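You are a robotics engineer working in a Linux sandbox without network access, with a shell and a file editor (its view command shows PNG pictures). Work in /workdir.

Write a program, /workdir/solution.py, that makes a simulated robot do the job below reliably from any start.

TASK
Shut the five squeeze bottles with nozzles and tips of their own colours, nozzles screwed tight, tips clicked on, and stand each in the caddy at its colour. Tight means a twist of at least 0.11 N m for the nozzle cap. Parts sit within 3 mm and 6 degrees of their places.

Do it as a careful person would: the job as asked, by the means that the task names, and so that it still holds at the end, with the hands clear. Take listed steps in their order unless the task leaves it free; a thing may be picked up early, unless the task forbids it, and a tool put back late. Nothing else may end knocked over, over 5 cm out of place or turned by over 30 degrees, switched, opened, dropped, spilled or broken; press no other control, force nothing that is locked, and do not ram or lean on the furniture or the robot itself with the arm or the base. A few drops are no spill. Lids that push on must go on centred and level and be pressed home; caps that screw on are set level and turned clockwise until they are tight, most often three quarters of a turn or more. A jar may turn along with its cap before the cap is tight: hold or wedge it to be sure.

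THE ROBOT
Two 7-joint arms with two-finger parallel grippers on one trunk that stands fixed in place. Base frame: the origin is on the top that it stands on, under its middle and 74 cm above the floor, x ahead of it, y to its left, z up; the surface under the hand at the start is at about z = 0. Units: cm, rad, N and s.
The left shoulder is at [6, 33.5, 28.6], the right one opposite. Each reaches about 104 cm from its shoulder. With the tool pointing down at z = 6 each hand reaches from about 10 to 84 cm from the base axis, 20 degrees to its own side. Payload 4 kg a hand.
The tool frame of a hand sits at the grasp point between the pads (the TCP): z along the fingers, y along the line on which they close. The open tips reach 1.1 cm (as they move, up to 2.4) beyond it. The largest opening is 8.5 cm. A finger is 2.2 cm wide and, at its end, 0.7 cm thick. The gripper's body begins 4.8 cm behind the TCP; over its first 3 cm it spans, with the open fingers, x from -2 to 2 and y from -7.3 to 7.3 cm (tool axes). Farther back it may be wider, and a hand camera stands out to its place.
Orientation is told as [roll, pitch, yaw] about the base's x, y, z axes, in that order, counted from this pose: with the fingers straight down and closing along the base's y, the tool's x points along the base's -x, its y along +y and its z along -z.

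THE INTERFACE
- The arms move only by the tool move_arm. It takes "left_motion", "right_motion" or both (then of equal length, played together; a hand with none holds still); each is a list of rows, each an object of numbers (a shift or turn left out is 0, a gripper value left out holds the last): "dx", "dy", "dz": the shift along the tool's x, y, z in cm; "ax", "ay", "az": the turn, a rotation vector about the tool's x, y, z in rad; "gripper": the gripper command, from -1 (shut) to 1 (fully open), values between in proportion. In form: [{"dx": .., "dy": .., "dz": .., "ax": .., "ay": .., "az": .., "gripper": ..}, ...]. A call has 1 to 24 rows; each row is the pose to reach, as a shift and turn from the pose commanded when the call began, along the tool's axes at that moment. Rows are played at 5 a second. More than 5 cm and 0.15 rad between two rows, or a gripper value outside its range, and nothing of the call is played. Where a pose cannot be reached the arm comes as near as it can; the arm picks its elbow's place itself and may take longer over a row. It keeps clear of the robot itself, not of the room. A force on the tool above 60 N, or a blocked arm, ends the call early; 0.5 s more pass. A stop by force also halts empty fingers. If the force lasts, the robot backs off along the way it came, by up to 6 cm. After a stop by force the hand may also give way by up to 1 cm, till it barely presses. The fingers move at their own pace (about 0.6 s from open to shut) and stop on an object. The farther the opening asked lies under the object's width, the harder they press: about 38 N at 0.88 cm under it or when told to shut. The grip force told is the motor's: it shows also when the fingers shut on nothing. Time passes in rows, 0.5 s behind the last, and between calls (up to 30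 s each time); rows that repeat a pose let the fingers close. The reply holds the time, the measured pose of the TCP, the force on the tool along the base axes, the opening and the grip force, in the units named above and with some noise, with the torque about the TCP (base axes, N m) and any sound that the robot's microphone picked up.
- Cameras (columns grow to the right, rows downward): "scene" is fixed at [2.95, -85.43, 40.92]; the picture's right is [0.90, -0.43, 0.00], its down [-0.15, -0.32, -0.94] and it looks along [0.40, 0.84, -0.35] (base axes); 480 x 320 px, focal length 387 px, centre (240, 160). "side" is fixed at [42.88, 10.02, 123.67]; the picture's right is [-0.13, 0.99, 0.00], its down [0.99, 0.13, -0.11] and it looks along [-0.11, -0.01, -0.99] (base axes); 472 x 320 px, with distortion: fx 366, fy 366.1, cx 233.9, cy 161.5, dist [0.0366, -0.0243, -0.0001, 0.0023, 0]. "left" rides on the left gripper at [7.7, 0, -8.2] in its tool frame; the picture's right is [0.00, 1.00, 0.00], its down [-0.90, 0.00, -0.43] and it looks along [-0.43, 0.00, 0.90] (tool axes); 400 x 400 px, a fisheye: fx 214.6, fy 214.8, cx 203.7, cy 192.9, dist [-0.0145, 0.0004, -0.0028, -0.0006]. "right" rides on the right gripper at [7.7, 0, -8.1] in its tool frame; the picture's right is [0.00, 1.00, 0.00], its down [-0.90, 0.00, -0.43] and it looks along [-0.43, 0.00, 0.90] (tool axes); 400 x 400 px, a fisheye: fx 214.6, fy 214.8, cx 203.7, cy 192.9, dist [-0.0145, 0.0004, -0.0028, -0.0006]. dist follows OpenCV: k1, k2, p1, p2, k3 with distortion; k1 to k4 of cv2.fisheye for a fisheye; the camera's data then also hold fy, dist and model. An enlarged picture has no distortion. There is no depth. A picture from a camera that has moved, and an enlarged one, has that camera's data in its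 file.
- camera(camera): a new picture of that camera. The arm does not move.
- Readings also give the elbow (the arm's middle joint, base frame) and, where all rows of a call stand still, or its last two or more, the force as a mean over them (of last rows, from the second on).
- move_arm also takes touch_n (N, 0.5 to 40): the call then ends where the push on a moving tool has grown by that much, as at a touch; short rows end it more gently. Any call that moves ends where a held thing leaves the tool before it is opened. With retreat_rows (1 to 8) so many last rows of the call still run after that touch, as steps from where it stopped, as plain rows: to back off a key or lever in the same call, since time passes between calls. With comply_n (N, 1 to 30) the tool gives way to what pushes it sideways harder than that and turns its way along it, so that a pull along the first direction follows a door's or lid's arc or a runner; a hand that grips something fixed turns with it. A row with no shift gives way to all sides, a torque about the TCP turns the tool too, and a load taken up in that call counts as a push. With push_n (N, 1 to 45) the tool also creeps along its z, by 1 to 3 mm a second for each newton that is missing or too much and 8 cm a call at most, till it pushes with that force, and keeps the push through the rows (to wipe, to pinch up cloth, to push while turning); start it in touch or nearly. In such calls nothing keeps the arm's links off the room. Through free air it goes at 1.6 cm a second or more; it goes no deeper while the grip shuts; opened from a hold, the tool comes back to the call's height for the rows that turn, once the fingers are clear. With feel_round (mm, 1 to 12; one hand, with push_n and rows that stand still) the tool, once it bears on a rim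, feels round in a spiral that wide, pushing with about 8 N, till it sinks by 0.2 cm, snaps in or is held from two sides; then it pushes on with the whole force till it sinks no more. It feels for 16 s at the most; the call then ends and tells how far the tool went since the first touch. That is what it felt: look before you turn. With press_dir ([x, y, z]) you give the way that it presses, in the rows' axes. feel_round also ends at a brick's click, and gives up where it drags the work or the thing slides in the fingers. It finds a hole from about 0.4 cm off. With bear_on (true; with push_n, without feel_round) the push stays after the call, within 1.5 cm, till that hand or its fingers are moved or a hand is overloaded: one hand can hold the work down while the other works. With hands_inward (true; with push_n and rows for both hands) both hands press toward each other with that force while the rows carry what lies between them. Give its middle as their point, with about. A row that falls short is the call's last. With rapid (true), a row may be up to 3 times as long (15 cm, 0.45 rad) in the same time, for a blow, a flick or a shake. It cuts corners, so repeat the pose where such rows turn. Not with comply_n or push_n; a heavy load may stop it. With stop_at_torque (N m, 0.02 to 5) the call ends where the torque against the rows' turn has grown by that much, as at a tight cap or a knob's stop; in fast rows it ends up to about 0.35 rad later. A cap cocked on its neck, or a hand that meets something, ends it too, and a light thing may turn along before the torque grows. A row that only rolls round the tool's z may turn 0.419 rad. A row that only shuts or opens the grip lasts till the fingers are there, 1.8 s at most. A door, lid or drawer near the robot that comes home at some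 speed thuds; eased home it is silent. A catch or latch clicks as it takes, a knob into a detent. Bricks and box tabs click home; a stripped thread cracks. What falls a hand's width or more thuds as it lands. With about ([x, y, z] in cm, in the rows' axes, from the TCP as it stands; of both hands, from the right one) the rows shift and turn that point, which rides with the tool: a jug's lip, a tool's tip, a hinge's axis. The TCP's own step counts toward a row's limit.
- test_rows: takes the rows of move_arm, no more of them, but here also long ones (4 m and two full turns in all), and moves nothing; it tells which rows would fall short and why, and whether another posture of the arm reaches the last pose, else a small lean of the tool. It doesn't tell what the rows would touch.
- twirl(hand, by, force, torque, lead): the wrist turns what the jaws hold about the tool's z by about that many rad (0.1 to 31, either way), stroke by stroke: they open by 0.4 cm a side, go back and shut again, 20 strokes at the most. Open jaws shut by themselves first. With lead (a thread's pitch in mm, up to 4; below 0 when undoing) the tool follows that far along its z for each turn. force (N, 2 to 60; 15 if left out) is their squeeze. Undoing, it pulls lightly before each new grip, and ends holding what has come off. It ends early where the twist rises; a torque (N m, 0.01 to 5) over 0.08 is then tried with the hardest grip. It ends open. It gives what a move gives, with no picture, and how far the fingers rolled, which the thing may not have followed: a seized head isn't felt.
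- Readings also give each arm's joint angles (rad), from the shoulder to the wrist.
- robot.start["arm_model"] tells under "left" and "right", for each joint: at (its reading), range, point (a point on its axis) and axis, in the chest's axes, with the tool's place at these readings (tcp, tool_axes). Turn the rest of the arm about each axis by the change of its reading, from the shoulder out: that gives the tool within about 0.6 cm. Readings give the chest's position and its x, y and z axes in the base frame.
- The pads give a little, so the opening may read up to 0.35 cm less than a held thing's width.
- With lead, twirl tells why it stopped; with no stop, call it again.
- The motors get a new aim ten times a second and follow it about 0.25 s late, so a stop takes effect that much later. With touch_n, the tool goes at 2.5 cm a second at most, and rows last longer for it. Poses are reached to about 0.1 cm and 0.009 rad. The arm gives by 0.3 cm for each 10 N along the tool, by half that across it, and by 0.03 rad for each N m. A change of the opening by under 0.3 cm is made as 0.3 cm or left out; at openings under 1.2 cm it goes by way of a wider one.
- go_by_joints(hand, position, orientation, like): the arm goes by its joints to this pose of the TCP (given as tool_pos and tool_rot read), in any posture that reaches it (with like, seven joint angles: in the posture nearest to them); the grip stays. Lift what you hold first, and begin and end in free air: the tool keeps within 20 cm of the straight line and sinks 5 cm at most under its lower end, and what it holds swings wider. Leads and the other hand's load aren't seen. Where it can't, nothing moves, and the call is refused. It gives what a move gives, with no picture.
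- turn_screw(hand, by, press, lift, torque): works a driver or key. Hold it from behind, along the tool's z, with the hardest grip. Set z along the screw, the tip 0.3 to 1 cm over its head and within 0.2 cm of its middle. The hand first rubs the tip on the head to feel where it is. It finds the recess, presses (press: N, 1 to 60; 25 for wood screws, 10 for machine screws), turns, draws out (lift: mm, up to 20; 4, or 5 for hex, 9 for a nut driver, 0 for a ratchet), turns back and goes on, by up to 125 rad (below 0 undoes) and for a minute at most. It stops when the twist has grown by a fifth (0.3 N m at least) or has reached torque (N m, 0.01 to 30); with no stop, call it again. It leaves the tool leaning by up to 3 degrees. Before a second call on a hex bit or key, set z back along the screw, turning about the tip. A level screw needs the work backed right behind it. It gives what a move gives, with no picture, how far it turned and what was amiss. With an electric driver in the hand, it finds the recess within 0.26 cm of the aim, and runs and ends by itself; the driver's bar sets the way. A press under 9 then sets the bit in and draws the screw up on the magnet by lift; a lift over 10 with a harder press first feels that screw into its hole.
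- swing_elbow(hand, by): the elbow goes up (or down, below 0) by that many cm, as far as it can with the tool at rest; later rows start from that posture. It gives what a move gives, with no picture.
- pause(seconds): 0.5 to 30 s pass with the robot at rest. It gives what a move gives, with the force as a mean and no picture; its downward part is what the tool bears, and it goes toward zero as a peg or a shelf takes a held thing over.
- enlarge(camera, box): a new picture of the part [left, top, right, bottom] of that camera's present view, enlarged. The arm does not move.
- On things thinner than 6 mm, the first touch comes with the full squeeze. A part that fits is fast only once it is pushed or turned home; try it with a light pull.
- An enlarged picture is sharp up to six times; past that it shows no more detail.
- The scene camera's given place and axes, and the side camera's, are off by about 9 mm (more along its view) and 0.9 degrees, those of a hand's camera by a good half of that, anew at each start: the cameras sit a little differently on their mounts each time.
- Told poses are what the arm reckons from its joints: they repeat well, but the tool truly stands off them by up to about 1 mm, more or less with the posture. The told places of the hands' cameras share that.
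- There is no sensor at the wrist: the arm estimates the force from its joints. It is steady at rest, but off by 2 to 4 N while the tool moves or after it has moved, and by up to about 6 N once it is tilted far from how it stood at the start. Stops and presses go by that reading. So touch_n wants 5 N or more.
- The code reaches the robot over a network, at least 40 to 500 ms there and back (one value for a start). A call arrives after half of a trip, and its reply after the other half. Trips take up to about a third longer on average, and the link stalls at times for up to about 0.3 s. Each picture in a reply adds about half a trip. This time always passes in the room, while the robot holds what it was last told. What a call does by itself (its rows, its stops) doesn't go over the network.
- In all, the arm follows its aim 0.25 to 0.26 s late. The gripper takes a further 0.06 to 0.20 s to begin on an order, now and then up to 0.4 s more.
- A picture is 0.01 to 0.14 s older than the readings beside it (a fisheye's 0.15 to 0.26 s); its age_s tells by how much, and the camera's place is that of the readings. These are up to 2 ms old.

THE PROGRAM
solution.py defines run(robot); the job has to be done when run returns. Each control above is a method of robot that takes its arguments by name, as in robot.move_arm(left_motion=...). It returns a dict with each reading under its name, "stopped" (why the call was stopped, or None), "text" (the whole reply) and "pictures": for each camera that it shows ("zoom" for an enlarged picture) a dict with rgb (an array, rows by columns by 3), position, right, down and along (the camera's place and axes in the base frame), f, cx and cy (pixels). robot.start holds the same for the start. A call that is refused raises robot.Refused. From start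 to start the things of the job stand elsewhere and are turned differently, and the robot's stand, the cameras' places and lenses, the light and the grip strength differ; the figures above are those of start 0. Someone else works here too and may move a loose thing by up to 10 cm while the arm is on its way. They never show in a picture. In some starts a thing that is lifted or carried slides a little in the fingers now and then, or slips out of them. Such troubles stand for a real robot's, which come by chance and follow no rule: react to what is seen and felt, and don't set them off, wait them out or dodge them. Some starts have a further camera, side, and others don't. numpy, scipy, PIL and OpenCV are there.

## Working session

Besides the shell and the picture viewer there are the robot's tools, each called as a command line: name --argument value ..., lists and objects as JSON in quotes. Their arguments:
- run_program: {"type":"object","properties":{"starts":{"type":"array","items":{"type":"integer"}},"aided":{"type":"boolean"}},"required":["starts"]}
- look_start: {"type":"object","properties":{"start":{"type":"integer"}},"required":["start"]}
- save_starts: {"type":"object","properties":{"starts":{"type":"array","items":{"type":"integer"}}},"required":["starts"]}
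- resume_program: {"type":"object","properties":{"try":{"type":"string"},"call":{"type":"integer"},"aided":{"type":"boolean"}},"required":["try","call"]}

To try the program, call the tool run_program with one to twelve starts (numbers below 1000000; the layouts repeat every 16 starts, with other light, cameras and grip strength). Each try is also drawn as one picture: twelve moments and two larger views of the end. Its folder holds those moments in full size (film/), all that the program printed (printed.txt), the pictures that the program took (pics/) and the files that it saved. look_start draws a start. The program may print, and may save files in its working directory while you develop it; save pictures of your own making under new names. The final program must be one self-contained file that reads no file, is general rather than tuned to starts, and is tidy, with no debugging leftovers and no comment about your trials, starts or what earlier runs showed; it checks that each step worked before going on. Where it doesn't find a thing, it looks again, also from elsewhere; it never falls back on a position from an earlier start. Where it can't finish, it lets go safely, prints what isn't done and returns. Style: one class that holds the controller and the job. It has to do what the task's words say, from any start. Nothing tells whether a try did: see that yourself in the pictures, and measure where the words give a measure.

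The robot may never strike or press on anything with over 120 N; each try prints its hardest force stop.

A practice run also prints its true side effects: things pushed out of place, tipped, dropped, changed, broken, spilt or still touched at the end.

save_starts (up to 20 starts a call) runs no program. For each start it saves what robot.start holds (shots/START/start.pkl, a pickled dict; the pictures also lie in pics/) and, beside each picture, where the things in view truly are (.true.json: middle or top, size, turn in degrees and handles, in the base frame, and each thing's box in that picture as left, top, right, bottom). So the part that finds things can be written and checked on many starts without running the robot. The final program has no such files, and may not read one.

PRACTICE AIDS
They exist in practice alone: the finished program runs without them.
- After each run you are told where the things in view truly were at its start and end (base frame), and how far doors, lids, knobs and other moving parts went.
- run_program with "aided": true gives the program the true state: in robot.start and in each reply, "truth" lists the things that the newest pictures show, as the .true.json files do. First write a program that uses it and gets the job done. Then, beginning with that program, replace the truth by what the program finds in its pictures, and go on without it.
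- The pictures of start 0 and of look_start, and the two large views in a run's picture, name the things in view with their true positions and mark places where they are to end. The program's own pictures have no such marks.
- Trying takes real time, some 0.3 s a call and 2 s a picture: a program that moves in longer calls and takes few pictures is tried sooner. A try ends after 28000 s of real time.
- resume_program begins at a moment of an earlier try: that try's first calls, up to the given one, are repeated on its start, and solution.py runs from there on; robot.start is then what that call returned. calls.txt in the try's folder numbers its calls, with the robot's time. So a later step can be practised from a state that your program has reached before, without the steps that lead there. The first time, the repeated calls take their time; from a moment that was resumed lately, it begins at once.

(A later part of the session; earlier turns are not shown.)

```bash
cd /workdir && cat src/35_stock.py src/40_hand.py
```

```text
    # ------------------------------------------------------------------ taking stock

    def redraw(self, without=None):
        """Draws the height map anew from all that is known."""
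        self.heights, self.swollen = self.furniture.astype(np.float32), {}
        if self.caddy:
            self.heights[self.on_caddy(map_points())] = CADDY_SIZE[2]
        for key, thing in self.things.items():
            if key != without and key not in self.lost:
                points = surface(thing, .18)
                np.maximum.at(self.heights, cells(points), points[:, 2])

    def on_caddy(self, points):
        inside = (points[..., :2] - self.caddy.pose[:2, 3]) @ self.caddy.pose[:2, :2]
        return (np.abs(inside) < CADDY_SIZE[:2] / 2).all(-1)

    def pillars(self):
        """The heights of the robot's own stand."""
        def within(centre, radius):
            return np.linalg.norm(map_points() - centre[:2], axis=-1) < radius
        return np.maximum(60 * within(np.zeros(2), 7), 34 * np.any([within(self.shoulder[hand], 5) for hand in HANDS], 0))

    def look_from(self, hand, pose):
        """A list of the wide view from that pose, empty if the arm cannot get there."""
        if self.hand_room(pose, FULL_OPENING) < 2 or not len(self.postures(hand, [pose])[0]):
            return []
        try:
            self.travel(hand, [pose])
        except NoWay:
            return []
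        return [self.wide_view(hand)]

    def survey(self):
        """Wide views of the whole table by the free hands, from somewhat different places each time."""
        shift = np.sin(np.array([2., 4., 5.]) * self.surveys) * [4, 6, 25]
        self.surveys += 1
        views = []
        for hand in ('right', 'left'):
            if not self.held[hand]:
                self.grip(hand, FULL_OPENING)
                for *place, slant in SURVEY:
                    x, y, azimuth = (place + shift) * [1, SIDE[hand], SIDE[hand]]
                    views += self.look_from(hand, viewpoint(np.array([x, y, 0]), np.radians(azimuth), np.radians(slant), 42 + abs(slant) / 4.5))
        return views

    def look_around(self, point, slant=20, distance=42):
        """Wide views of a place from three sides, by the free hand that is nearer."""
        free = [hand for hand in HANDS if not self.held[hand]]
        if not free:
            return []
        hand = min(free, key=lambda h: np.linalg.norm(point - self.shoulder[h]))
        self.grip(hand, FULL_OPENING)
        views, sides = [], []
        while len(views) < 3:
            options = []
            for azimuth in np.arange(12) * np.pi / 6:
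                pose = viewpoint(point, azimuth, np.radians(slant), distance)
                costs = self.postures(hand, [pose])[1]
                if len(costs) and all(heading(azimuth) @ heading(side) < .6 for side in sides):
                    options.append((costs[0], azimuth, pose))
            if not options:
                break
            _, azimuth, pose = min(options, key=lambda option: option[0])
            sides.append(azimuth)
            views += self.look_from(hand, pose)
        return views

    def first_look(self):
        """Calibrates the cameras and finds the furniture and the things of the job."""
        self.furniture = np.maximum(self.pillars(), np.interp(map_points()[..., 0], [50, 60, 75, 76], [14, 28, 28, 150]))
        self.redraw()
        views = []
        for attempts_left in (2, 1, 0):
            views += self.survey()
            try:
                leaflet = self.find_leaflet(self.calibrate(views))
                self.caddy = self.find_caddy(views)
                break
            except Setback:
                if not attempts_left:
                    raise
        self.things = {(kind, colour): thing_of(kind, colour, WORK_FOOT, UP) for kind in SHAPES for colour in COLOURS}
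        self.lost = set(self.things)
        self.furniture = np.max([self.pillars(), leaflet, self.find_boards(views)], 0)
        self.update(views)

    def support(self, thing):
        """The height of the surface that the thing rests on: by the map, and by its own height where that is in doubt."""
        points = surface(thing, .3)
        contact = points[points[:, 2] < lowest(thing) + .25].mean(0)
        under = self.furniture[cells(contact + (1.3 if thing.kind == 'bottle' else .9) * CIRCLE[::6])]
        levels = {BOARD_HEIGHT if 0 < height < 2.5 else 0 for height in under}
        if self.on_caddy(contact):
            levels = [CADDY_FLOOR, CADDY_SIZE[2]] + ([] if stands(thing) else list(levels))
        return min(levels, key=lambda level: abs(level - lowest(thing)))

    def settled(self, thing, views, support):
        """The thing brought to rest on its support, along the line on which the views see it."""
        level = levelled(thing)
        sight = np.sum([unit(self.camera(view)[:3, 3] - middle(thing)) for view in views], 0)
        level.base += sight / sight[2] * (support - lowest(level))
        return level

    def shown(self, thing, views):
        """The largest share of the thing at which one of the views shows its colour."""
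        points = surface(thing, RADIUS[thing.kind] / 2)
        return max((self.coverage(view, thing.colour, points) for view in views), default=0)

    def find(self, like, views):
        """The likeliest place of a thing in these views, and how well it fits there."""
        larger = [self.things[key] for key in [(kind, like.colour) for kind in SHAPES if RADIUS[kind] > RADIUS[like.kind]]
                  if key in self.things and key not in self.lost]
        larger += [self.load(hand) for hand in HANDS if self.held[hand]]
        low, high = PICTURE_AREA[like.kind]
        best = None, 0.
        for point, area, seen_in in self.spots(views, like.colour):
            if not low < area < high or (like.kind != 'bottle' and point[2] > 6.5):
                continue
            for thing, share in self.locate(like, point, views):
                level = levelled(thing)
                support = self.support(level)
                gap = abs(lowest(level) - support) / (2 if like.kind == 'bottle' else 1)
                if gap > .9 or any(np.linalg.norm(surface(other, .5) - middle(thing), axis=1).min() < .5 for other in larger):
                    continue
                score = (share + .25 * (like.kind == 'bottle') - .5 * gap ** 2 - max(0, .6 - self.shown(thing, views))
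                         - .1 * (0 < level.axis[2] < 1)
                         - .15 * sum(key == key_of(like) and np.linalg.norm(at - middle(thing)) < 1.5 for key, at in self.misses))
                if score > best[1]:
                    best = self.settled(thing, seen_in, support), score
        return best

    def update(self, views):
        """Looks in the views for all that is lost, or is not seen where it should be."""
        for kind, colour in itertools.product(SHAPES, COLOURS):
            key = kind, colour
            if key in self.things and (key in self.lost or self.shown(self.things[key], views) < .35):
                thing, score = self.find(self.things[key], views)
                if score > (.35 if key in self.lost else .6):
                    self.things[key] = thing
                    if key in self.lost and thing.mounted and thing.mounted[-1] in (LOOSE_NOZZLE, LOOSE_TIP):
                        if self.shown(taken_apart(thing)[-1], views) < .75:
                            self.part_fell_off(thing, thing.base)
                    self.lost.discard(key)
        self.redraw()

    def part_fell_off(self, bottle, where):
        kind, _ = bottle.mounted.pop()
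        self.things[kind, bottle.colour] = thing_of(kind, bottle.colour, where, UP)
        self.lost.add((kind, bottle.colour))

    def search(self, key):
        """Finds a thing again: round the place where it last was, then all over the table."""
        self.lost.add(key)
        self.update(self.look_around(middle(self.things[key]) * [1, 1, 0]))
        if key in self.lost:
            self.update(self.survey())
        if key in self.lost:
            raise OutOfReach(f'the {key[1]} {key[0]} was not found')

    def examine(self, thing, views):
        """The thing as close views show it, or None if it is not about where it should be."""
        reach = {'bottle': 12., 'nozzle': 4., 'tip': 2.2}[thing.kind]
        outline = self.outline(views, thing.colour, middle(thing), reach, 160)
        (seen,), share = max((self.fit([way], outline, leeway=(.7, .2)) for way in look_alikes(thing)), key=lambda result: result[1])
        if share < (.2 if thing.kind == 'bottle' else .4) or self.shown(seen, views) < .4:
            return None
        seen = self.settled(self.right_way_round(seen, views), views, self.support(thing))
        near = np.linalg.norm(middle(seen) - middle(thing)) < (1.8 if thing.kind == 'bottle' else 1.)
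        return seen if near else None

    def stations(self, radius):
        """Free and flat places on the table, the handiest first."""
        steps = cv2.morphologyEx(self.heights, cv2.MORPH_GRADIENT, np.ones((3, 3), np.uint8)) > 0
        flat, low = (CELL * cv2.distanceTransform(np.uint8(~mask), cv2.DIST_L2, 5)
                     for mask in (steps | (self.heights > 1), self.heights > 6))
        places = np.array([(x, y, 0.) for x in np.arange(15, 47) for y in np.arange(-30, 47)])
        at = cells(places)
        places[:, 2] = self.heights[at]
        cost = (np.linalg.norm(places - [27, -4, 0], axis=1) / 25 + .3 * np.maximum(0, radius + 2.5 - flat[at])
                + .2 * np.maximum(0, 11 - low[at]) + 100 * (flat[at] < radius))
        chosen = []
        while len(chosen) < 8 and cost.min() < 100:
            chosen.append((places[cost.argmin()], cost.min()))
            cost[np.linalg.norm(places - chosen[-1][0], axis=1) < 7] = 100
        return chosen

    # ------------------------------------------------------------------ picking up and putting down

    @staticmethod
    def pinch(point, axes, bite, width):
        """The tool pose that has the point between its pads, a bite over their lowest corner."""
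        up, reach = axes[2] * [1, 0, 1], finger_reach(width)
        line = np.array([-1.1 * np.sign(up[0]), 0, reach]) + bite * up + np.outer(np.linspace(-4, 4, 161), [up[2], 0, -up[0]])
        on_pad = (np.abs(line[:, 0]) <= 1.1) & (line[:, 2] <= reach)
        return pose_of(point - axes @ line[on_pad].mean(0), axes)

    def from_top(self, thing, azimuth, tilt=0.):
        """The pose and width of a grasp on a standing thing; a bottle with a tight nozzle is taken by that."""
        if thing.kind != 'bottle':
            radius, height, bite = RADIUS[thing.kind], .9, .7
            if thing.axis[2] < 0:
                height = .85 if thing.kind == 'nozzle' else 1.
                bite = 1. if thing.kind == 'nozzle' else .7
        elif TIGHT_NOZZLE in thing.mounted:
            radius, height, bite = RADIUS['nozzle'], 10.7, .7
        else:
            radius, height, bite = RADIUS['bottle'], 8., .5 if thing.mounted else 1.4
        axes = turn_between(UP, thing.axis * np.sign(thing.axis[2])) @ tool_axes(azimuth, tilt)
        return self.pinch(thing.base + height * thing.axis, axes, bite, 2 * radius), 2 * radius

    def grasps(self, thing):
        """Ways to take the thing, as (pose, width, cost)."""
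        if stands(thing):
            for azimuth, tilt in itertools.product(np.arange(24) * np.pi / 12, (0, -22, 22, -45, 45)):
                yield *self.from_top(thing, azimuth, np.radians(tilt)), abs(tilt) / 25
            return
        radius, support = RADIUS[thing.kind], self.support(thing)
        holds = {'bottle': (7.4, 5, 2.5), 'nozzle': (.9, 1.3, .5), 'tip': (1.15, 1.55, .7, 1.95)}[thing.kind]
        for (rank, hold), side, tilt, shallow in itertools.product(enumerate(holds), (0, 1), range(-45, 46, 15), (0, 1)):
            point = thing.base + hold * thing.axis
            bite = .3 if shallow else min(point[2] - support - .2, 1.8)
            axes = tool_axes(azimuth_of(thing.axis) + side * np.pi, np.radians(tilt))
            if bite > .25:
                yield self.pinch(point, axes, bite, 2 * radius), 2 * radius, abs(tilt) / 45 + .35 * rank + 1.5 * shallow + .3 * side
        if thing.kind == 'tip':
            for side, tilt, aside in itertools.product((-1, 1), range(-45, 46, 15), (0, -.5, .5, -.9, .9)):
                azimuth = azimuth_of(thing.axis) + side * np.pi / 2
                yield (self.pinch(middle(thing) + aside * heading(azimuth), tool_axes(azimuth, np.radians(tilt)), .45, LENGTH['tip']),
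                       LENGTH['tip'], 1.5 + abs(tilt) / 45 + abs(aside))

    def choose_grasp(self, hands, thing, suits):
        """The best grasp that is clear, within reach and suits what is to follow; None if there is none."""
        self.redraw(without=key_of(thing))
        options = []
        for pose, width, cost in self.grasps(thing):
            path = np.array([backed(pose, by) for by in (0, 1, 2.5, 5, 8, 12)])
            gaps = list(itertools.takewhile(lambda gap: self.hand_room(path, width + 2 * gap).min() > 0, (0, .3, .5, .75, 1.1)))
            if len(gaps) < 2:
                continue
            cost += 1.5 * (1.1 - gaps[-1]) + 2 * sum(np.abs(pose - tried).max() < .35 for tried in self.failed_grasps)
            poses = [backed(pose, 12), backed(pose, 5), pose, shifted(pose, 10 * UP)]
            for hand in hands:
                for reach in self.postures(hand, poses)[1][:1]:
                    options.append(Record(hand=hand, pose=pose, poses=poses, width=width, cost=cost + reach,
                                          opening=width + 2 * np.clip(gaps[-1] - .2, .3, .8)))
        options.sort(key=lambda option: option.cost)
        verdicts = {}
        for option in options:
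            held = moved(thing, np.linalg.inv(option.pose))
            manner = option.hand, *np.round(np.r_[held.axis, held.base], 1)
            if manner not in verdicts:
                verdicts[manner] = suits(option.hand, held)
            if verdicts[manner]:
                self.redraw()
                return option
        self.redraw()
        return None

    def approach(self, hands, key, suits):
        """Brings a hand over the thing and looks at it until the grasp is sure; None if no grasp suits."""
        for _ in range(7):
            if key in self.lost:
                self.search(key)
            thing = self.things[key]
            grasp = self.choose_grasp(hands, thing, suits)
            if not grasp:
                return None
            hand, radius = grasp.hand, {'bottle': 10, 'nozzle': 4.5, 'tip': 3.5}[thing.kind]
            centre = middle(thing) + thing.axis * 2 * bool(thing.mounted)
            self.travel(hand, grasp.poses)
            self.grip(hand, grasp.opening)
            views = [self.close_view(hand, centre, radius)]
            seen = self.examine(thing, views)
            if seen:
                self.go(hand, grasp.poses[1])
                views.append(self.close_view(hand, centre, radius))
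                seen = self.examine(thing, views)
            if not seen:
                self.misses.append((key, middle(thing)))
                self.lost.add(key)
                continue
            self.things[key] = seen
            grasp = self.choose_grasp([hand], seen, suits)
            if grasp:
                shift, twist = self.error_to(hand, grasp.poses[1])
                if np.linalg.norm(shift) < 2.5 and np.linalg.norm(twist) < .3:
                    return grasp
            self.go(hand, backed(self.tool(hand), 7))
        raise Setback(f'no sure grasp on the {key[1]} {key[0]} was found')

    def pick(self, hands, key, suits):
        """Picks the thing up and tells with which hand; None if no grasp suits."""
        grasp = self.approach(hands, key, suits)
        if not grasp:
            return None
        hand, thing = grasp.hand, self.things[key]
        if abs(self.opening(hand) - grasp.opening) > .3:
            self.grip(hand, grasp.opening)
        self.go(hand, backed(grasp.pose, 4), .1)
        if self.feel(hand, grasp.pose) > .25 or not self.close_on(hand, grasp.width):
            self.failed_grasps.append(grasp.pose)
            raise Setback(f'the {hand} hand did not get the {key[1]} {key[0]}')
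        self.take_hold(hand, self.things.pop(key))
        self.centre_load(hand)
        self.redraw()
        self.go(hand, shifted(self.tool(hand), 4 * UP))
        self.check_load(hand)
        return hand

    def close_on(self, hand, width):
        """Shuts the fingers and tells whether they stop at that width."""
        return -.4 < self.grip(hand, 0) - width < .2

    def centre_load(self, hand):
        """The pads bring what they hold into their middle plane."""
        held = self.held[hand]
        centre = middle(held) * [1, 0, 1]
        held.axis = unit(held.axis * ([1, 0, 1] if abs(held.axis[1]) < .7 else [0, 1, 0]))
        held.base += centre - middle(held)

    def check_load(self, hand):
        """Looks at how a bottle or a nozzle sits between the fingers now."""
        thing = self.load(hand)
        if thing.kind == 'tip':
            return
        radius = {'bottle': 10, 'nozzle': 4}[thing.kind]
        outline = self.outline([self.close_view(hand, middle(thing), radius)], thing.colour, middle(thing), radius + 1, 200)
        (seen,), share = self.fit([thing], outline, leeway=(.15, .1))
        if share > .25:
            self.take_hold(hand, seen)
            self.centre_load(hand)

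    @staticmethod
    def placing(held, point, up, spin):
        """The tool pose that has the held thing's base at the point and its axis along up."""
        axes = frame_about(up) @ turn(spin * UP) @ frame_about(held.axis).T
        return pose_of(point - axes @ held.base, axes)

    def plan_putting(self, hand, held, upright, stations):
        """The best way to put a held thing down, standing or lying; None if there is none."""
        width = self.grip_width[hand] if self.held[hand] else 2 * RADIUS[held.kind]
        if upright:
            rest = held
        else:
            up = unit(held.axis * held.axis[2] - UP + [1e-6, 0, 0])
            rest = Record(axis=up, base=middle(held) - RADIUS[held.kind] * up)
        best = None
        for (place, place_cost), spin in itertools.product(stations, np.arange(16) * np.pi / 8):
            if best and place_cost > best.cost:
                break
            pose = self.placing(rest, place, UP, spin)
            drop = max(0, place[2] + .2 - carried(pose, hand_points(width)[0])[:, 2].min())
            pose = shifted(pose, drop * UP)
            poses = [shifted(pose, 4 * UP), pose, backed(pose, 9)]
            if drop < 1.5 and self.hand_room(np.array(poses + [backed(pose, 4)]), width + 1.8).min() > 0:
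                for reach in self.postures(hand, poses)[1][:1]:
                    if not best or place_cost + reach < best.cost:
                        best = Record(poses=poses, cost=place_cost + reach, place=place, drop=drop)
        return best

    def stations_for(self, thing, upright):
        return self.stations({'bottle': 3 if upright else 8, 'nozzle': 3.5, 'tip': 2.5}[thing.kind])

    def put_down(self, hand, upright=None):
        """Puts the hand's load on a free place; a bottle standing, where the grasp allows it."""
        for upright in (upright,) if upright is not None else (self.held[hand].kind == 'bottle', False, True):
            stations = self.stations_for(self.held[hand], upright)
            plan = self.plan_putting(hand, self.held[hand], upright, stations)
            if plan:
                break
        else:
            raise Setback('there is no place to put it down')
        self.travel(hand, plan.poses)
        self.check_load(hand)
        plan = self.plan_putting(hand, self.held[hand], upright, [(plan.place, 0)]) or plan
        self.travel(hand, plan.poses)
        self.feel(hand, shifted(plan.poses[1], .8 * UP), .5)
        if self.feel(hand, shifted(plan.poses[1], -(.15 if plan.drop else 1.2) * UP), .12) > 2.5:
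            self.go(hand, plan.poses[0])
            self.update(self.look_around(plan.place))
            raise Setback('the place was not free')
        self.release(hand, 9)

    def release(self, hand, retreat):
        thing = self.let_go(hand)
        thing.base[2] += self.support(thing) - lowest(thing)
        self.redraw()
        self.grip(hand, self.opening(hand) + 1.5)
        self.go(hand, backed(self.tool(hand), retreat))

    def rearrange(self, key):
        """Moves a thing to a free place: a bottle onto its foot if that can be done at once, all else lying."""
        thing = self.things[key]
        for upright in (True, False) if thing.kind == 'bottle' else (False,):
            stations = self.stations_for(thing, upright)
            hand = self.pick([hand for hand in HANDS if not self.held[hand]], key,
                             lambda hand, held: self.plan_putting(hand, held, upright, stations))
            if hand:
                return self.put_down(hand, upright)
        raise OutOfReach(f'the {key[1]} {key[0]} cannot be grasped')
```

```bash
cd /workdir && cat src/50_job.py
```

```text
    # ------------------------------------------------------------------ work on the bottle in the left hand

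    def plan_beside_left(self, held, point, up, offsets, opening):
        """Poses of the right hand that put its load at the point, shifted by each offset, clear of the holding left hand."""
        holding = self.joints('left') if self.left_is_ready() else self.postures('left', [HOLD_POSE])[0][0]
        options = []
        for spin in np.arange(24) * np.pi / 12:
            pose = self.placing(held, point, up, spin)
            poses = [shifted(pose, offset * up) for offset in offsets]
            joints, costs = self.postures('right', poses)
            if len(joints) and self.hand_room(np.array(poses), opening).min() > 1:
                camera = unit((carried(pose, LENS[None])[0] - point) * [1, 1, 0])
                options.append((costs[0] + 1.5 * abs(camera @ HOLD_POSE[:3, 2]) ** 2, spin, poses))
        theirs = cKDTree(carried(self.forward('left', holding)[0], np.concatenate(hand_points(5.5))))
        for _, _, poses in sorted(options, key=lambda option: option[:2]):
            if theirs.query(carried(np.array(poses), np.concatenate(hand_points(opening))).reshape(-1, 3))[0].min() > .65:
                return poses
        return None

    def left_is_ready(self):
        return np.linalg.norm(self.error_to('left', HOLD_POSE)[0]) < 3

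    def present_bottle(self):
        if not self.left_is_ready():
            self.travel('left', [HOLD_POSE], together=True)

    def expected_bottle(self):
        return self.load('left') if self.left_is_ready() else moved(self.held['left'], HOLD_POSE)

    def look_with_both(self, things, point, radius):
        """Fits the things, as the right hand is to find them, to close views of both cameras."""
        views = [self.close_view(hand, point, radius) for hand in HANDS]
        outline = self.outline(views, things[0].colour, point, radius + 6, 300)
        fitted, share = self.fit(things, outline, leeway=(.4, .12), camera_leeway=.12)
        if share < .25:
            raise Setback(f'the {things[0].colour} bottle does not look as it should')
        return fitted, views

    def look_at_work(self, *extra):
        """The bottle in the left hand, each part on it and any extra things, as they are seen now."""
        bottle = self.load('left')
        parts, views = self.look_with_both(taken_apart(bottle) + list(extra), bottle.base + 11.5 * bottle.axis, 6)
        self.take_hold('left', thing_of('bottle', bottle.colour, parts[0].base, parts[0].axis, bottle.mounted))
        return parts, views

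    def hold_up(self, colour):
        """The right hand fetches the bottle and hands it to the left one."""
        def handover(hand, held):
            return -.75 > held.axis[2] and self.plan_beside_left(held, WORK_FOOT, UP, (0, 8), 5.6)

        key = 'bottle', colour
        if not (stands(self.things[key]) and self.pick(['right'], key, handover)):
            return self.rearrange(key)
        poses = self.plan_beside_left(self.held['right'], WORK_FOOT, UP, (0, 8), 5.6)
        if not poses:
            raise Setback('the bottle cannot be handed over')
        self.travel('right', poses)
        self.travel('left', [backed(HOLD_POSE, 7), HOLD_POSE], together=True)
        self.grip('left', 7)
        for back in (4, 0):
            bottle = self.load('right')
            (bottle,), _ = self.look_with_both([bottle], middle(bottle) + bottle.axis, 9)
            self.take_hold('right', bottle)
            if angle_between(bottle.axis, UP) > .05 or np.linalg.norm(bottle.base - WORK_FOOT) > .15:
                self.go('right', self.aligned('right', bottle, WORK_FOOT, UP), .1)
            self.go('left', backed(HOLD_POSE, back), .1)
        if not self.close_on('left', 2 * RADIUS['bottle']):
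            raise Setback('the left hand did not get the bottle')
        self.take_hold('left', self.load('right'))
        self.held['right'], self.at_work = None, True
        self.grip('right', self.opening('right') + 1.5)
        self.go('right', backed(self.tool('right'), 8))

    def aligned(self, hand, load, point, up):
        """The nearest tool pose that has the load's base at the point and its axis along up."""
        rotation = turn_between(load.axis, up)
        return pose_of(point - rotation @ load.base, rotation) @ self.tool(hand)

    def mount(self, state, colour):
        """Sets a nozzle on the bottle's neck, or a tip on the nozzle's spout, and lets go."""
        kind, seat = state
        mouth = LENGTH['bottle'] if kind == 'nozzle' else TIGHT_NOZZLE[1] + LENGTH['nozzle']
        opening = 2 * RADIUS[kind] + 1.4

        def plan(held):
            bottle = self.expected_bottle()
            if held.axis[2] > .15 or abs(held.axis[1]) > .3:
                return None
            return self.plan_beside_left(held, bottle.base + seat * bottle.axis, bottle.axis, (mouth - seat + 3, 0, 8), opening)

        if not self.pick(['right'], (kind, colour), lambda hand, held: plan(held)):
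            return self.rearrange((kind, colour))
        poses = plan(self.held['right'])
        if not poses:
            raise Setback(f'the {kind} cannot be set on with this grasp')
        self.travel('right', poses, together=True)
        self.present_bottle()
        self.go('right', shifted(poses[0], -1.5 * UP))
        for _ in range(3):
            below, part = self.line_up(mouth)
            target = self.aligned('right', part, below.base + (seat - below.height - .25) * below.axis, below.axis)
            self.snapped = False
            if self.feel('right', target, .1) < .65:
                break
            self.go('right', shifted(self.tool('right'), 2 * below.axis))
        else:
            raise Setback(f'the {colour} {kind} does not go on')
        self.held['right'] = None
        self.held['left'].mounted.append(CLICKED_TIP if self.snapped and kind == 'tip' else state)
        self.grip('right', opening)
        self.go('right', shifted(self.tool('right'), 6 * below.axis))

    def line_up(self, mouth):
        """Brings the part in the right hand just over the mouth; gives what it goes onto, and the part."""
        for _ in range(4):
            (*stack, part), _ = self.look_at_work(self.load('right'))
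            self.take_hold('right', part)
            below = stack[-1]
            below.height = 0 if below.kind == 'bottle' else TIGHT_NOZZLE[1]
            point = below.base + (mouth - below.height + .55) * below.axis
            along, aside = off_axis(part.base, below)
            if np.linalg.norm(aside) < .1 and along + below.height < mouth + 1 and angle_between(part.axis, below.axis) < .06:
                break
            self.go('right', self.aligned('right', part, point, below.axis), .06)
            part = self.load('right')
        return below, part

    def reach_for_top(self):
        """Brings the open right hand over the bottle in the left one; gives its grasp, and all as it is seen."""
        bottle = self.expected_bottle()
        width = 2 * RADIUS['nozzle' if bottle.mounted else 'bottle']

        def grasp(bottle, azimuth):
            if bottle.mounted == [LOOSE_NOZZLE] and not self.giving_up:
                tight = thing_of('bottle', bottle.colour, bottle.base, bottle.axis, [TIGHT_NOZZLE])
                return self.from_top(tight, azimuth)
            return self.from_top(bottle, azimuth)

        held = moved(bottle, np.linalg.inv(grasp(bottle, 0)[0]))
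        poses = self.plan_beside_left(held, bottle.base, bottle.axis, (6, 0), width + 1.8)
        if not poses:
            raise Setback('the right hand cannot reach the top of the bottle')
        self.travel('right', poses, together=True)
        self.present_bottle()
        self.grip('right', grasp(bottle, 0)[1] + 1.8)
        parts, views = self.look_at_work()
        bottle = self.load('left')
        if bottle.mounted:
            height, aside = off_axis(parts[-1].base, bottle)
            if self.shown(parts[-1], views[:1]) < .7 or np.linalg.norm(aside) > .6 or abs(height - bottle.mounted[-1][1]) > 1.2:
                if bottle.mounted[-1] in (LOOSE_NOZZLE, LOOSE_TIP):
                    self.part_fell_off(self.held['left'], WORK_FOOT)
                raise Setback(f'the {bottle.colour} {parts[-1].kind} is not on the bottle')
        return *grasp(bottle, azimuth_of(self.tool('right')[:3, 0])), parts

    def grasp_top(self):
        pose, width, parts = self.reach_for_top()
        self.go('right', backed(pose, 5), .08)
        if self.feel('right', pose, .4) > .3 or not self.close_on('right', width):
            raise Setback('the right hand did not get hold of the top of the bottle')
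        return parts

    def screw_on(self):
        """Turns the nozzle clockwise until it is tight, and checks that it has gone down the thread."""
        self.grasp_top()
        room = self.joint_range['right'][6] * JOINT_SIGNS['right'][6] - self.joints('right')[6] * JOINT_SIGNS['right'][6]
        stroke = float(np.clip(room.max() - .2, 0, 1.5))
        self.call('move_arm', right_motion=[{'az': stroke * k / 10} for k in (0, 0, 0, *range(1, 11))], push_n=8)
        for _ in range(3):
            stopped = self.call('twirl', hand='right', by=16, lead=3, torque=TIGHTENING_TORQUE)['stopped']
            if stopped:
                break
        self.grip('right', 2 * RADIUS['nozzle'] + 1.8)
        self.go('right', backed(self.tool('right'), 6))
        (bottle, nozzle), _ = self.look_at_work()
        height = off_axis(nozzle.base, bottle)[0]
        if 'torque' not in str(stopped) or height > TIGHT_NOZZLE[1] + .2 or angle_between(nozzle.axis, bottle.axis) > .1:
            raise Setback(f'the {bottle.colour} nozzle is not tight yet')
        self.held['left'].mounted = [TIGHT_NOZZLE]

    def set_aside(self):
        """The right hand takes the bottle from the left one and stands it on the table."""
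        self.grasp_top()
        self.take_hold('right', self.load('left'))
        self.held['left'], self.at_work = None, False
        self.grip('left', 7)
        self.go('left', backed(self.tool('left'), 7))
        self.put_down('right')

    # ------------------------------------------------------------------ work on the table

    def press_tip(self, colour):
        """Presses the tip with the shut fingers, harder step by step, until it clicks."""
        key = 'bottle', colour
        grasp = stands(self.things[key]) and self.approach(HANDS, key, lambda hand, held: held.axis[2] < -.99)
        if not grasp:
            return self.rearrange(key)
        hand, bottle = grasp.hand, self.things[key]
        if LOOSE_TIP not in bottle.mounted:
            return None
        contact = pose_of(bottle.base + (LOOSE_TIP[1] + LENGTH['tip'] + finger_reach(0)) * UP, grasp.pose[:3, :3])
        self.go(hand, backed(contact, 2), .08)
        self.grip(hand, 0)
        self.snapped = False
        self.feel(hand, backed(contact, -.7), .12)
        present = self.error_to(hand, contact)[0][2] > -.5
        for force in (14, 22, 30, 38, 45) * present:
            if not self.snapped:
                self.call('move_arm', **{f'{hand}_motion': [{}] * 7}, push_n=force)
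        self.go(hand, backed(contact, 3))
        if not present:
            self.part_fell_off(bottle, bottle.base)
        if not self.snapped:
            raise Setback(f'the {colour} tip did not click')
        bottle.mounted[-1] = CLICKED_TIP

    def plan_standing(self, hand, held, colour):
        """Poses that take the held bottle from over the caddy down into its hole; None if there are none."""
        floor = self.seat(colour)
        options = []
        for spin in np.arange(24) * np.pi / 12:
            pose = self.placing(held, floor, UP, spin)
            poses = [shifted(pose, rise * UP) for rise in (17, 10, 4, 0)] + [backed(pose, 9)]
            room = [self.hand_room(np.array(poses + [backed(pose, 4)]), opening).min() > 0 for opening in (4.4, 5.2)]
            for reach in self.postures(hand, poses)[1][:room[0]]:
                camera = unit((carried(pose, LENS[None])[0] - floor) * [1, 1, 0]) @ self.caddy.pose[:3, 1]
                options.append((reach + abs(camera + .75) + (not room[1]), spin, poses))
        return min(options, key=lambda option: option[:2])[2] if options else None

    def seat(self, colour):
        return self.hole(self.caddy.pose, self.caddy.slots[colour]) - (CADDY_SIZE[2] - CADDY_FLOOR) * UP

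    def in_caddy(self, colour):
        key = 'bottle', colour
        if key in self.lost or key not in self.things:
            return False
        bottle = self.things[key]
        return CLICKED_TIP in bottle.mounted and bottle.axis[2] > .99 and np.linalg.norm(bottle.base - self.seat(colour)) < .8

    def sight_hole(self, hand, colour):
        """Sets the caddy's place right by the rim of this colour's hole; tells whether that hole is there."""
        hole = self.hole(self.caddy.pose, self.caddy.slots[colour])
        view = self.close_view(hand, hole, 7.5)
        origins, rays = self.rays(view, self.project(view, hole + HOLE_RADIUS * CIRCLE))
        bottles = [self.load(hand)] + [thing for key, thing in self.things.items() if key[0] == 'bottle' and key not in self.lost]
        ring = CIRCLE[np.min([ray_distance(origins, rays, b.base, b.axis, painted_pieces(b)) for b in bottles], 0) > .3]
        if len(ring) < 14:
            return False
        centre = hole
        for span, width in ((1.2, .25), (.2, .08)):
            centres = centre + np.array(list(itertools.product(*[np.linspace(-span, span, 21)] * 2, [0])))
            contrast = self.rim_contrast([view], centres, width, ring)
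            centre = centres[np.argmax(contrast)]
        label = centre - LABEL_TO_HOLE * self.caddy.pose[:3, 1] + np.outer(np.linspace(-1.5, 1.5, 9), self.caddy.pose[:3, 0])
        if contrast.max() < .15 or self.coverage(view, colour, label) < .3:
            return False
        self.caddy.pose = shifted(self.caddy.pose, centre - hole)
        return True

    def stand_in_caddy(self, colour):
        key = 'bottle', colour
        hand = stands(self.things[key]) and self.pick(HANDS, key, lambda hand, held: self.plan_standing(hand, held, colour))
        if not hand:
            return self.rearrange(key)
        poses = self.plan_standing(hand, self.held[hand], colour)
        if not poses:
            raise Setback('the hole cannot be reached with this grasp')
        self.travel(hand, poses)
        for rise in (11, 4):
            if not self.sight_hole(hand, colour):
                self.caddy_in_doubt = True
                raise Setback(f'the {colour} hole is not where it was')
            self.check_load(hand)
            self.go(hand, self.aligned(hand, self.load(hand), self.seat(colour) + rise * UP, UP), .06)
        target = self.aligned(hand, self.load(hand), self.seat(colour) - .3 * UP, UP)
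        if self.feel(hand, target, .2) > .6:
            self.call('move_arm', **{f'{hand}_motion': [{}] * 6}, push_n=12, feel_round=4, press_dir=(-self.tool(hand)[2, :3]).tolist())
        if self.load(hand).base[2] > CADDY_FLOOR + .4:
            self.go(hand, shifted(self.tool(hand), 8 * UP))
            raise Setback(f'the {colour} bottle does not go into its hole')
        self.release(hand, 9)

    def check_caddy(self):
        """Looks at the caddy afresh, and at what stands in it."""
        views = self.look_around(self.caddy.pose[:3, 3] + CADDY_SIZE[2] * UP, 25, 44)
        if self.caddy_in_doubt:
            try:
                self.caddy = self.find_caddy(views)
            except Setback:
                self.caddy = self.find_caddy(views + self.survey())
            self.caddy_in_doubt = False
        self.update(views)

    # ------------------------------------------------------------------ the job

    def advance(self, colour):
        """Takes the next step for this colour."""
        key = 'bottle', colour
        if self.at_work:
            mounted = self.held['left'].mounted
            if self.giving_up or len(mounted) == 2:
                self.set_aside()
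            elif mounted == [LOOSE_NOZZLE]:
                self.screw_on()
            else:
                self.mount(LOOSE_TIP if mounted else LOOSE_NOZZLE, colour)
        elif key in self.lost:
            self.search(key)
        elif CLICKED_TIP in self.things[key].mounted:
            self.stand_in_caddy(colour)
        elif LOOSE_TIP in self.things[key].mounted:
            self.press_tip(colour)
        else:
            self.hold_up(colour)

    def among_things(self, hand):
        """Whether the fingers are down by the table or by the other hand's load."""
        tcp, other = self.tool(hand)[:3, 3], OTHER[hand]
        return tcp[2] < 19 or bool(self.held[other] and np.linalg.norm(surface(self.load(other), 1.) - tcp, axis=1).min() < 5)

    def recover(self):
        """Backs the empty hands off, and puts down all but the bottle that is held for work."""
        for hand in HANDS:
            if not self.held[hand] and self.among_things(hand):
                self.grip(hand, min(self.opening(hand) + 1.2, FULL_OPENING))
                self.move(hand, backed(self.tool(hand), 7))
        for hand in ('right', 'left'):
            if self.held[hand] and not (hand == 'left' and self.at_work):
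                self.put_down(hand)
        if self.caddy_in_doubt:
            self.check_caddy()

    def finish(self, colour):
        """Works on one colour until it is done, or too much has gone wrong with it."""
        self.giving_up, setbacks, troubled = False, 0, False
        for _ in range(45):
            try:
                if troubled:
                    self.recover()
                    troubled = False
                if self.in_caddy(colour) or (self.giving_up and not self.at_work):
                    return
                self.advance(colour)
            except Setback as setback:
                print(f'{colour}: {setback}')
                setbacks, troubled = setbacks + 1, True
                self.giving_up |= setbacks > 7 or isinstance(setback, OutOfReach)

    def run(self):
        try:
            self.first_look()
            for _ in range(3):
                for colour in self.order():
                    self.finish(colour)
                self.check_caddy()
                if not self.order():
                    break
                self.update(self.survey())
            for hand in HANDS:
                self.make_way(hand)
        except Setback as setback:
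            print(f'stopped: {setback}')
        undone = self.order() if self.caddy else list(COLOURS)
        print('not done: ' + ', '.join(undone) if undone else 'all five bottles are shut and stand in the caddy')

    def order(self):
        """The colours still to do; standing bottles and those near the middle come first, as they are in the way."""
        def priority(colour):
            bottle = self.things.get(('bottle', colour))
            if not bottle or ('bottle', colour) in self.lost:
                return np.inf
            return np.linalg.norm(bottle.base - WORK_FOOT) + 40 * (not stands(bottle))
        return sorted((colour for colour in COLOURS if not self.in_caddy(colour)), key=priority)


def run(robot):
    BottleJob(robot).run()
```

```bash
cd /workdir && cat src/90_debug.py m_one.py m_look.py dev.py sv.py t23.py
```

```text
# ---- development only
import pickle, time, traceback, os
np.set_printoptions(precision=2, suppress=True, linewidth=220)
LOG = open('log.txt', 'w', buffering=1)
def log(*a): print(*a, file=LOG)
STATE = Record(calls=0, truth={}, views=0, depth=0)
def show(t):
    return f'{t.kind[0]}:{t.colour} {t.base} {t.axis} {[h for _, h in t.mounted] or ""}' if t else 'None'
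def truth_error(t):
    name = {'bottle': 'squeeze bottle', 'nozzle': 'nozzle cap', 'tip': 'tip cap'}[t.kind]
    c = t.base + t.axis * LENGTH[t.kind] / 2
    tt = [u for u in STATE.truth if u['name'] == name]
    if not tt: return ''
    u = min(tt, key=lambda u: np.linalg.norm(c - u['centre']))
    return f' err {c - u["centre"]} tilt {u["tilt"]}'
def brief(v):
    if isinstance(v, Record) and hasattr(v, 'kind'): return show(v) + truth_error(v)
    if isinstance(v, Record) and hasattr(v, 'rgb'): return f'v{getattr(v, "number", "")}'
    if isinstance(v, Record): return '{' + ' '.join(f'{k}={brief(x)}' for k, x in vars(v).items() if k not in ('poses', 'origins', 'rays', 'pixel', 'from_left')) + '}'
    if isinstance(v, np.ndarray) and v.shape == (4, 4): return f'<{v[:3, 3]} x{v[:3, 0]} z{v[:3, 2]}>'
    if isinstance(v, np.ndarray) and v.size > 12: return 'array'
    if isinstance(v, (list, tuple)): return '[' + ', '.join(brief(x) for x in v) + ']'
    if isinstance(v, (float, np.floating)): return f'{v:.2f}'
    if callable(v): return ''
    return str(v)
def wrap(name, args=True, result=True):
    f = getattr(BottleJob, name)
    def g(self, *a, **k):
        head = f'{self.reading["clock"]:.0f}s #{STATE.calls} ' + ' ' * STATE.depth + name
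        if args: log(head, brief(a)[1:-1][:args if args > 1 else 200])
        STATE.depth += 1
        try: r = f(self, *a, **k)
        finally: STATE.depth -= 1
        if result and r is not None or result == 2: log(head, '->', brief(r))
        return r
    setattr(BottleJob, name, g)
for n in 'first_look survey search rearrange put_down hold_up mount screw_on set_aside press_tip stand_in_caddy check_caddy recover finish make_way release'.split(): wrap(n, 60, False)
for n in 'choose_grasp examine look_with_both feel close_on sight_hole find_caddy'.split(): wrap(n, False, 2)
wrap('travel', 80, False)
_call = BottleJob.call
def call(self, control, **k):
    STATE.calls += 1
    try: r = _call(self, control, **k)
    except Setback as e:
        log(f'#{STATE.calls} !!', e); raise
    if r.get('truth'): STATE.truth = r['truth']
    if r.get('heard') or control == 'twirl' or 'push_n' in k or (r.get('stopped') and 'touch_n' not in k):
        log(f'{r["clock"]:.0f}s #{STATE.calls} ** {control}', k.get('push_n', ''), r.get('heard'), r.get('stopped'), r.get('fingers rolled', ''), r['right_tool_pos'], r['right_force'], r['right_moment'])
    return r
BottleJob.call = call
os.makedirs('views', exist_ok=True)
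def keep(name):
    f = getattr(BottleJob, name)
    def g(self, *a):
        v = f(self, *a); STATE.views += 1; v.number = STATE.views
        d = {k: x for k, x in vars(v).items() if k not in ('rgb', 'masks')}
        d['png'] = cv2.imencode('.png', v.rgb)[1]; d['truth'] = STATE.truth; d['lens'] = self.lens_error
        d['held'] = {h: self.held[h] and self.load(h) for h in HANDS}; d['things'] = self.things; d['caddy'] = self.caddy
        pickle.dump(d, open(f'views/{v.number}.pkl', 'wb'))
        return v
    setattr(BottleJob, name, g)
keep('wide_view'); keep('close_view')
_fit = BottleJob.fit
def fit(self, things, outline, **k):
    r = _fit(self, things, outline, **k)
    if 'leeway' in k and 'scales' not in k: log(f'      fit v{STATE.views} share {r[1]:.2f}', *[f'{t.kind[0]} moved {middle(t) - middle(o)} {np.degrees(angle_between(t.axis, o.axis)):.1f}deg' for t, o in zip(r[0], things)])
    return r
BottleJob.fit = fit
_update = BottleJob.update
def update(self, views):
    before = {k: t for k, t in self.things.items() if k not in self.lost}
    _update(self, views)
    for k, t in self.things.items():
        if k in self.lost: log('    lost', k)
        elif before.get(k) is not t: log('    found', show(t))
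BottleJob.update = update
_advance = BottleJob.advance
def advance(self, colour):
    pickle.dump({k: v for k, v in vars(self).items() if k not in ('robot', 'heights', 'swollen', 'reading')}, open(f'views/state{STATE.calls}.pkl', 'wb'))
    try: _advance(self, colour)
    except Setback as e:
        log('!! SETBACK', e); raise
BottleJob.advance = advance
def run(robot):
    job = BottleJob(robot)
    pickle.dump(robot.start, open('views/start.pkl', 'wb'))
    t = time.process_time()
    try: MAIN(job)
    except Exception: traceback.print_exc()
    print(f'clock {job.reading["clock"]:.0f} calls {STATE.calls} cpu {time.process_time() - t:.0f}')
MAIN = BottleJob.run
def MAIN(job):
    job.first_look()
    job.finish(job.order()[0])
MAIN = lambda job: job.first_look()
import glob,pickle,time,sys
from util import save,mosaic
exec(''.join(open(f).read() for f in sorted(glob.glob('/workdir/src/[0-8]*.py'))))
np.set_printoptions(precision=2,suppress=True,linewidth=220)
class Fake:
    Refused=KeyError
def data(f):
    D=pickle.load(open(f,'rb')); r=Fake(); r.start=D['start']; j=BottleJob(r)
    return j,[Record(**v) for v in D['wide']],[(t,[Record(**v) for v in vs]) for t,vs in D['close']],D['truth']
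FILES=sorted(glob.glob('/workdir/runs/01[56]_*/data.pkl'))
def overlay(j,v,things,size=400,width=.25):
    im=v.rgb.copy(); k=size/len(im); im=cv2.resize(im,(size,size),interpolation=cv2.INTER_AREA if k<1 else cv2.INTER_CUBIC)
    if not hasattr(v,'hands'): v.hands=[]
    def dots(P,c):
        for p in ((j.project(v,P)+.5)*k).astype(int):
            if (p>=0).all() and (p<size).all(): im[p[1],p[0]]=c
    for col in {t.colour for t in things}:
        th=[t for t in things if t.colour==col]
        L,n=j.edges(v,th,width); dots(L[:,:3]+10*L[:,3:6],(0,255,0)); dots(j.silhouette(v,th)[0],(255,0,0))
    return im
import util
def view(run,n):
    d=pickle.load(open(f'/workdir/runs/{run}/views/{n}.pkl','rb')); d['rgb']=cv2.imdecode(d.pop('png'),1); d.pop('hsv',0); return Record(**d)
def job_of(run):
    r=Fake(); r.start=pickle.load(open(f'/workdir/runs/{run}/views/start.pkl','rb')); return BottleJob(r)
def look(run,cached=True):
    import os
    j=job_of(run); V=[view(run,n) for n in range(1,15)]; j.survey=lambda: V
    f=f'/workdir/runs/{run}/cal.pkl'
    if cached and os.path.exists(f):
        j.lens_error,P=pickle.load(open(f,'rb')); j.calibrate=lambda v: P
    else:
        P=j.calibrate(V); pickle.dump((j.lens_error,P),open(f,'wb')); j.calibrate=lambda v: P
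    j.first_look(); return j,V
def ortho(j,W):
    O=np.array([np.stack([j.from_above(v,v.rgb[...,k].astype('f4'),.9) for k in range(3)],-1) for v in W]); O[O.max(-1)<60]=np.nan
    with warnings.catch_warnings():
        warnings.simplefilter('ignore'); O=np.nan_to_num(np.nanmedian(O,0)).astype('u1')
    for lv,col in ((.5,(255,0,0)),(1.45,(0,0,255))):
        cv2.drawContours(O,cv2.findContours(np.uint8(j.furniture>lv),cv2.RETR_LIST,cv2.CHAIN_APPROX_NONE)[0],-1,col,1)
    return O[130:540,130:930]
NAME={'bottle': 'squeeze bottle', 'nozzle': 'nozzle cap', 'tip': 'tip cap'}
from dev import *
# usage: sv.py run n n n ... : shows views with the model of held things / nearby things
run=sys.argv[1]; j=job_of(run); ims=[]; size=400 if len(sys.argv)>6 else 520
for n in sys.argv[2:]:
    v=view(run,int(n)); j.lens_error=v.lens
    th=[t for t in v.held.values() if t]+[t for t in v.things.values() if np.abs(j.project(v,middle(t)[None])[0]-len(v.rgb)/2).max()<len(v.rgb)*.35]
    im=overlay(j,v,th,size); cv2.putText(im,f'{n} {v.hand}',(3,14),0,.5,(255,0,0),1); ims.append(im)
save('v/a.png',mosaic(ims,4 if size==400 else min(3,len(ims))))
from dev import *
ims=[]
for run in ('019_start2','019_start8'):
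  j=job_of(run); V={n:view(run,n) for n in range(15,23)}; j.lens_error=V[15].lens
  tool=lambda v: v.told@np.linalg.inv(j.lens_mount[v.hand])
  for n,v in V.items(): v.hands=[(tool(v),4.0 if v.held['right'] else 5.7)]
  V[18].hands=V[19].hands=[(tool(V[18]),7),(tool(V[19]),4)]
  for ns in ([15],[15,16],[17],[18,19],[20],[21,22]):
    v=V[ns[-1]]; t=v.held['right'] or v.things['bottle','teal']; t0=time.time()
    (f,),sh=j.track([t],[V[n] for n in ns],(.15,.1) if len(ns)==1 and v.held['right'] else (.5,.1 if v.held['right'] else .01),.12*(18 in ns))
    u=min([u for u in v.truth if u['name']=='squeeze bottle'],key=lambda u:np.linalg.norm(u['centre']-middle(t)))
    print(ns,round(sh,2),'prior err',t.base+5.5*t.axis-u['centre'],'err',f.base+5.5*f.axis-u['centre'],'tilt',np.degrees(np.arccos(f.axis[2])).round(1),u['tilt'],round(time.time()-t0,1))
    if ns!=[15] and ns!=[21,22]: ims+=[overlay(j,V[n],[f]) for n in ns]
save('v/a.png',mosaic(ims,4))
```

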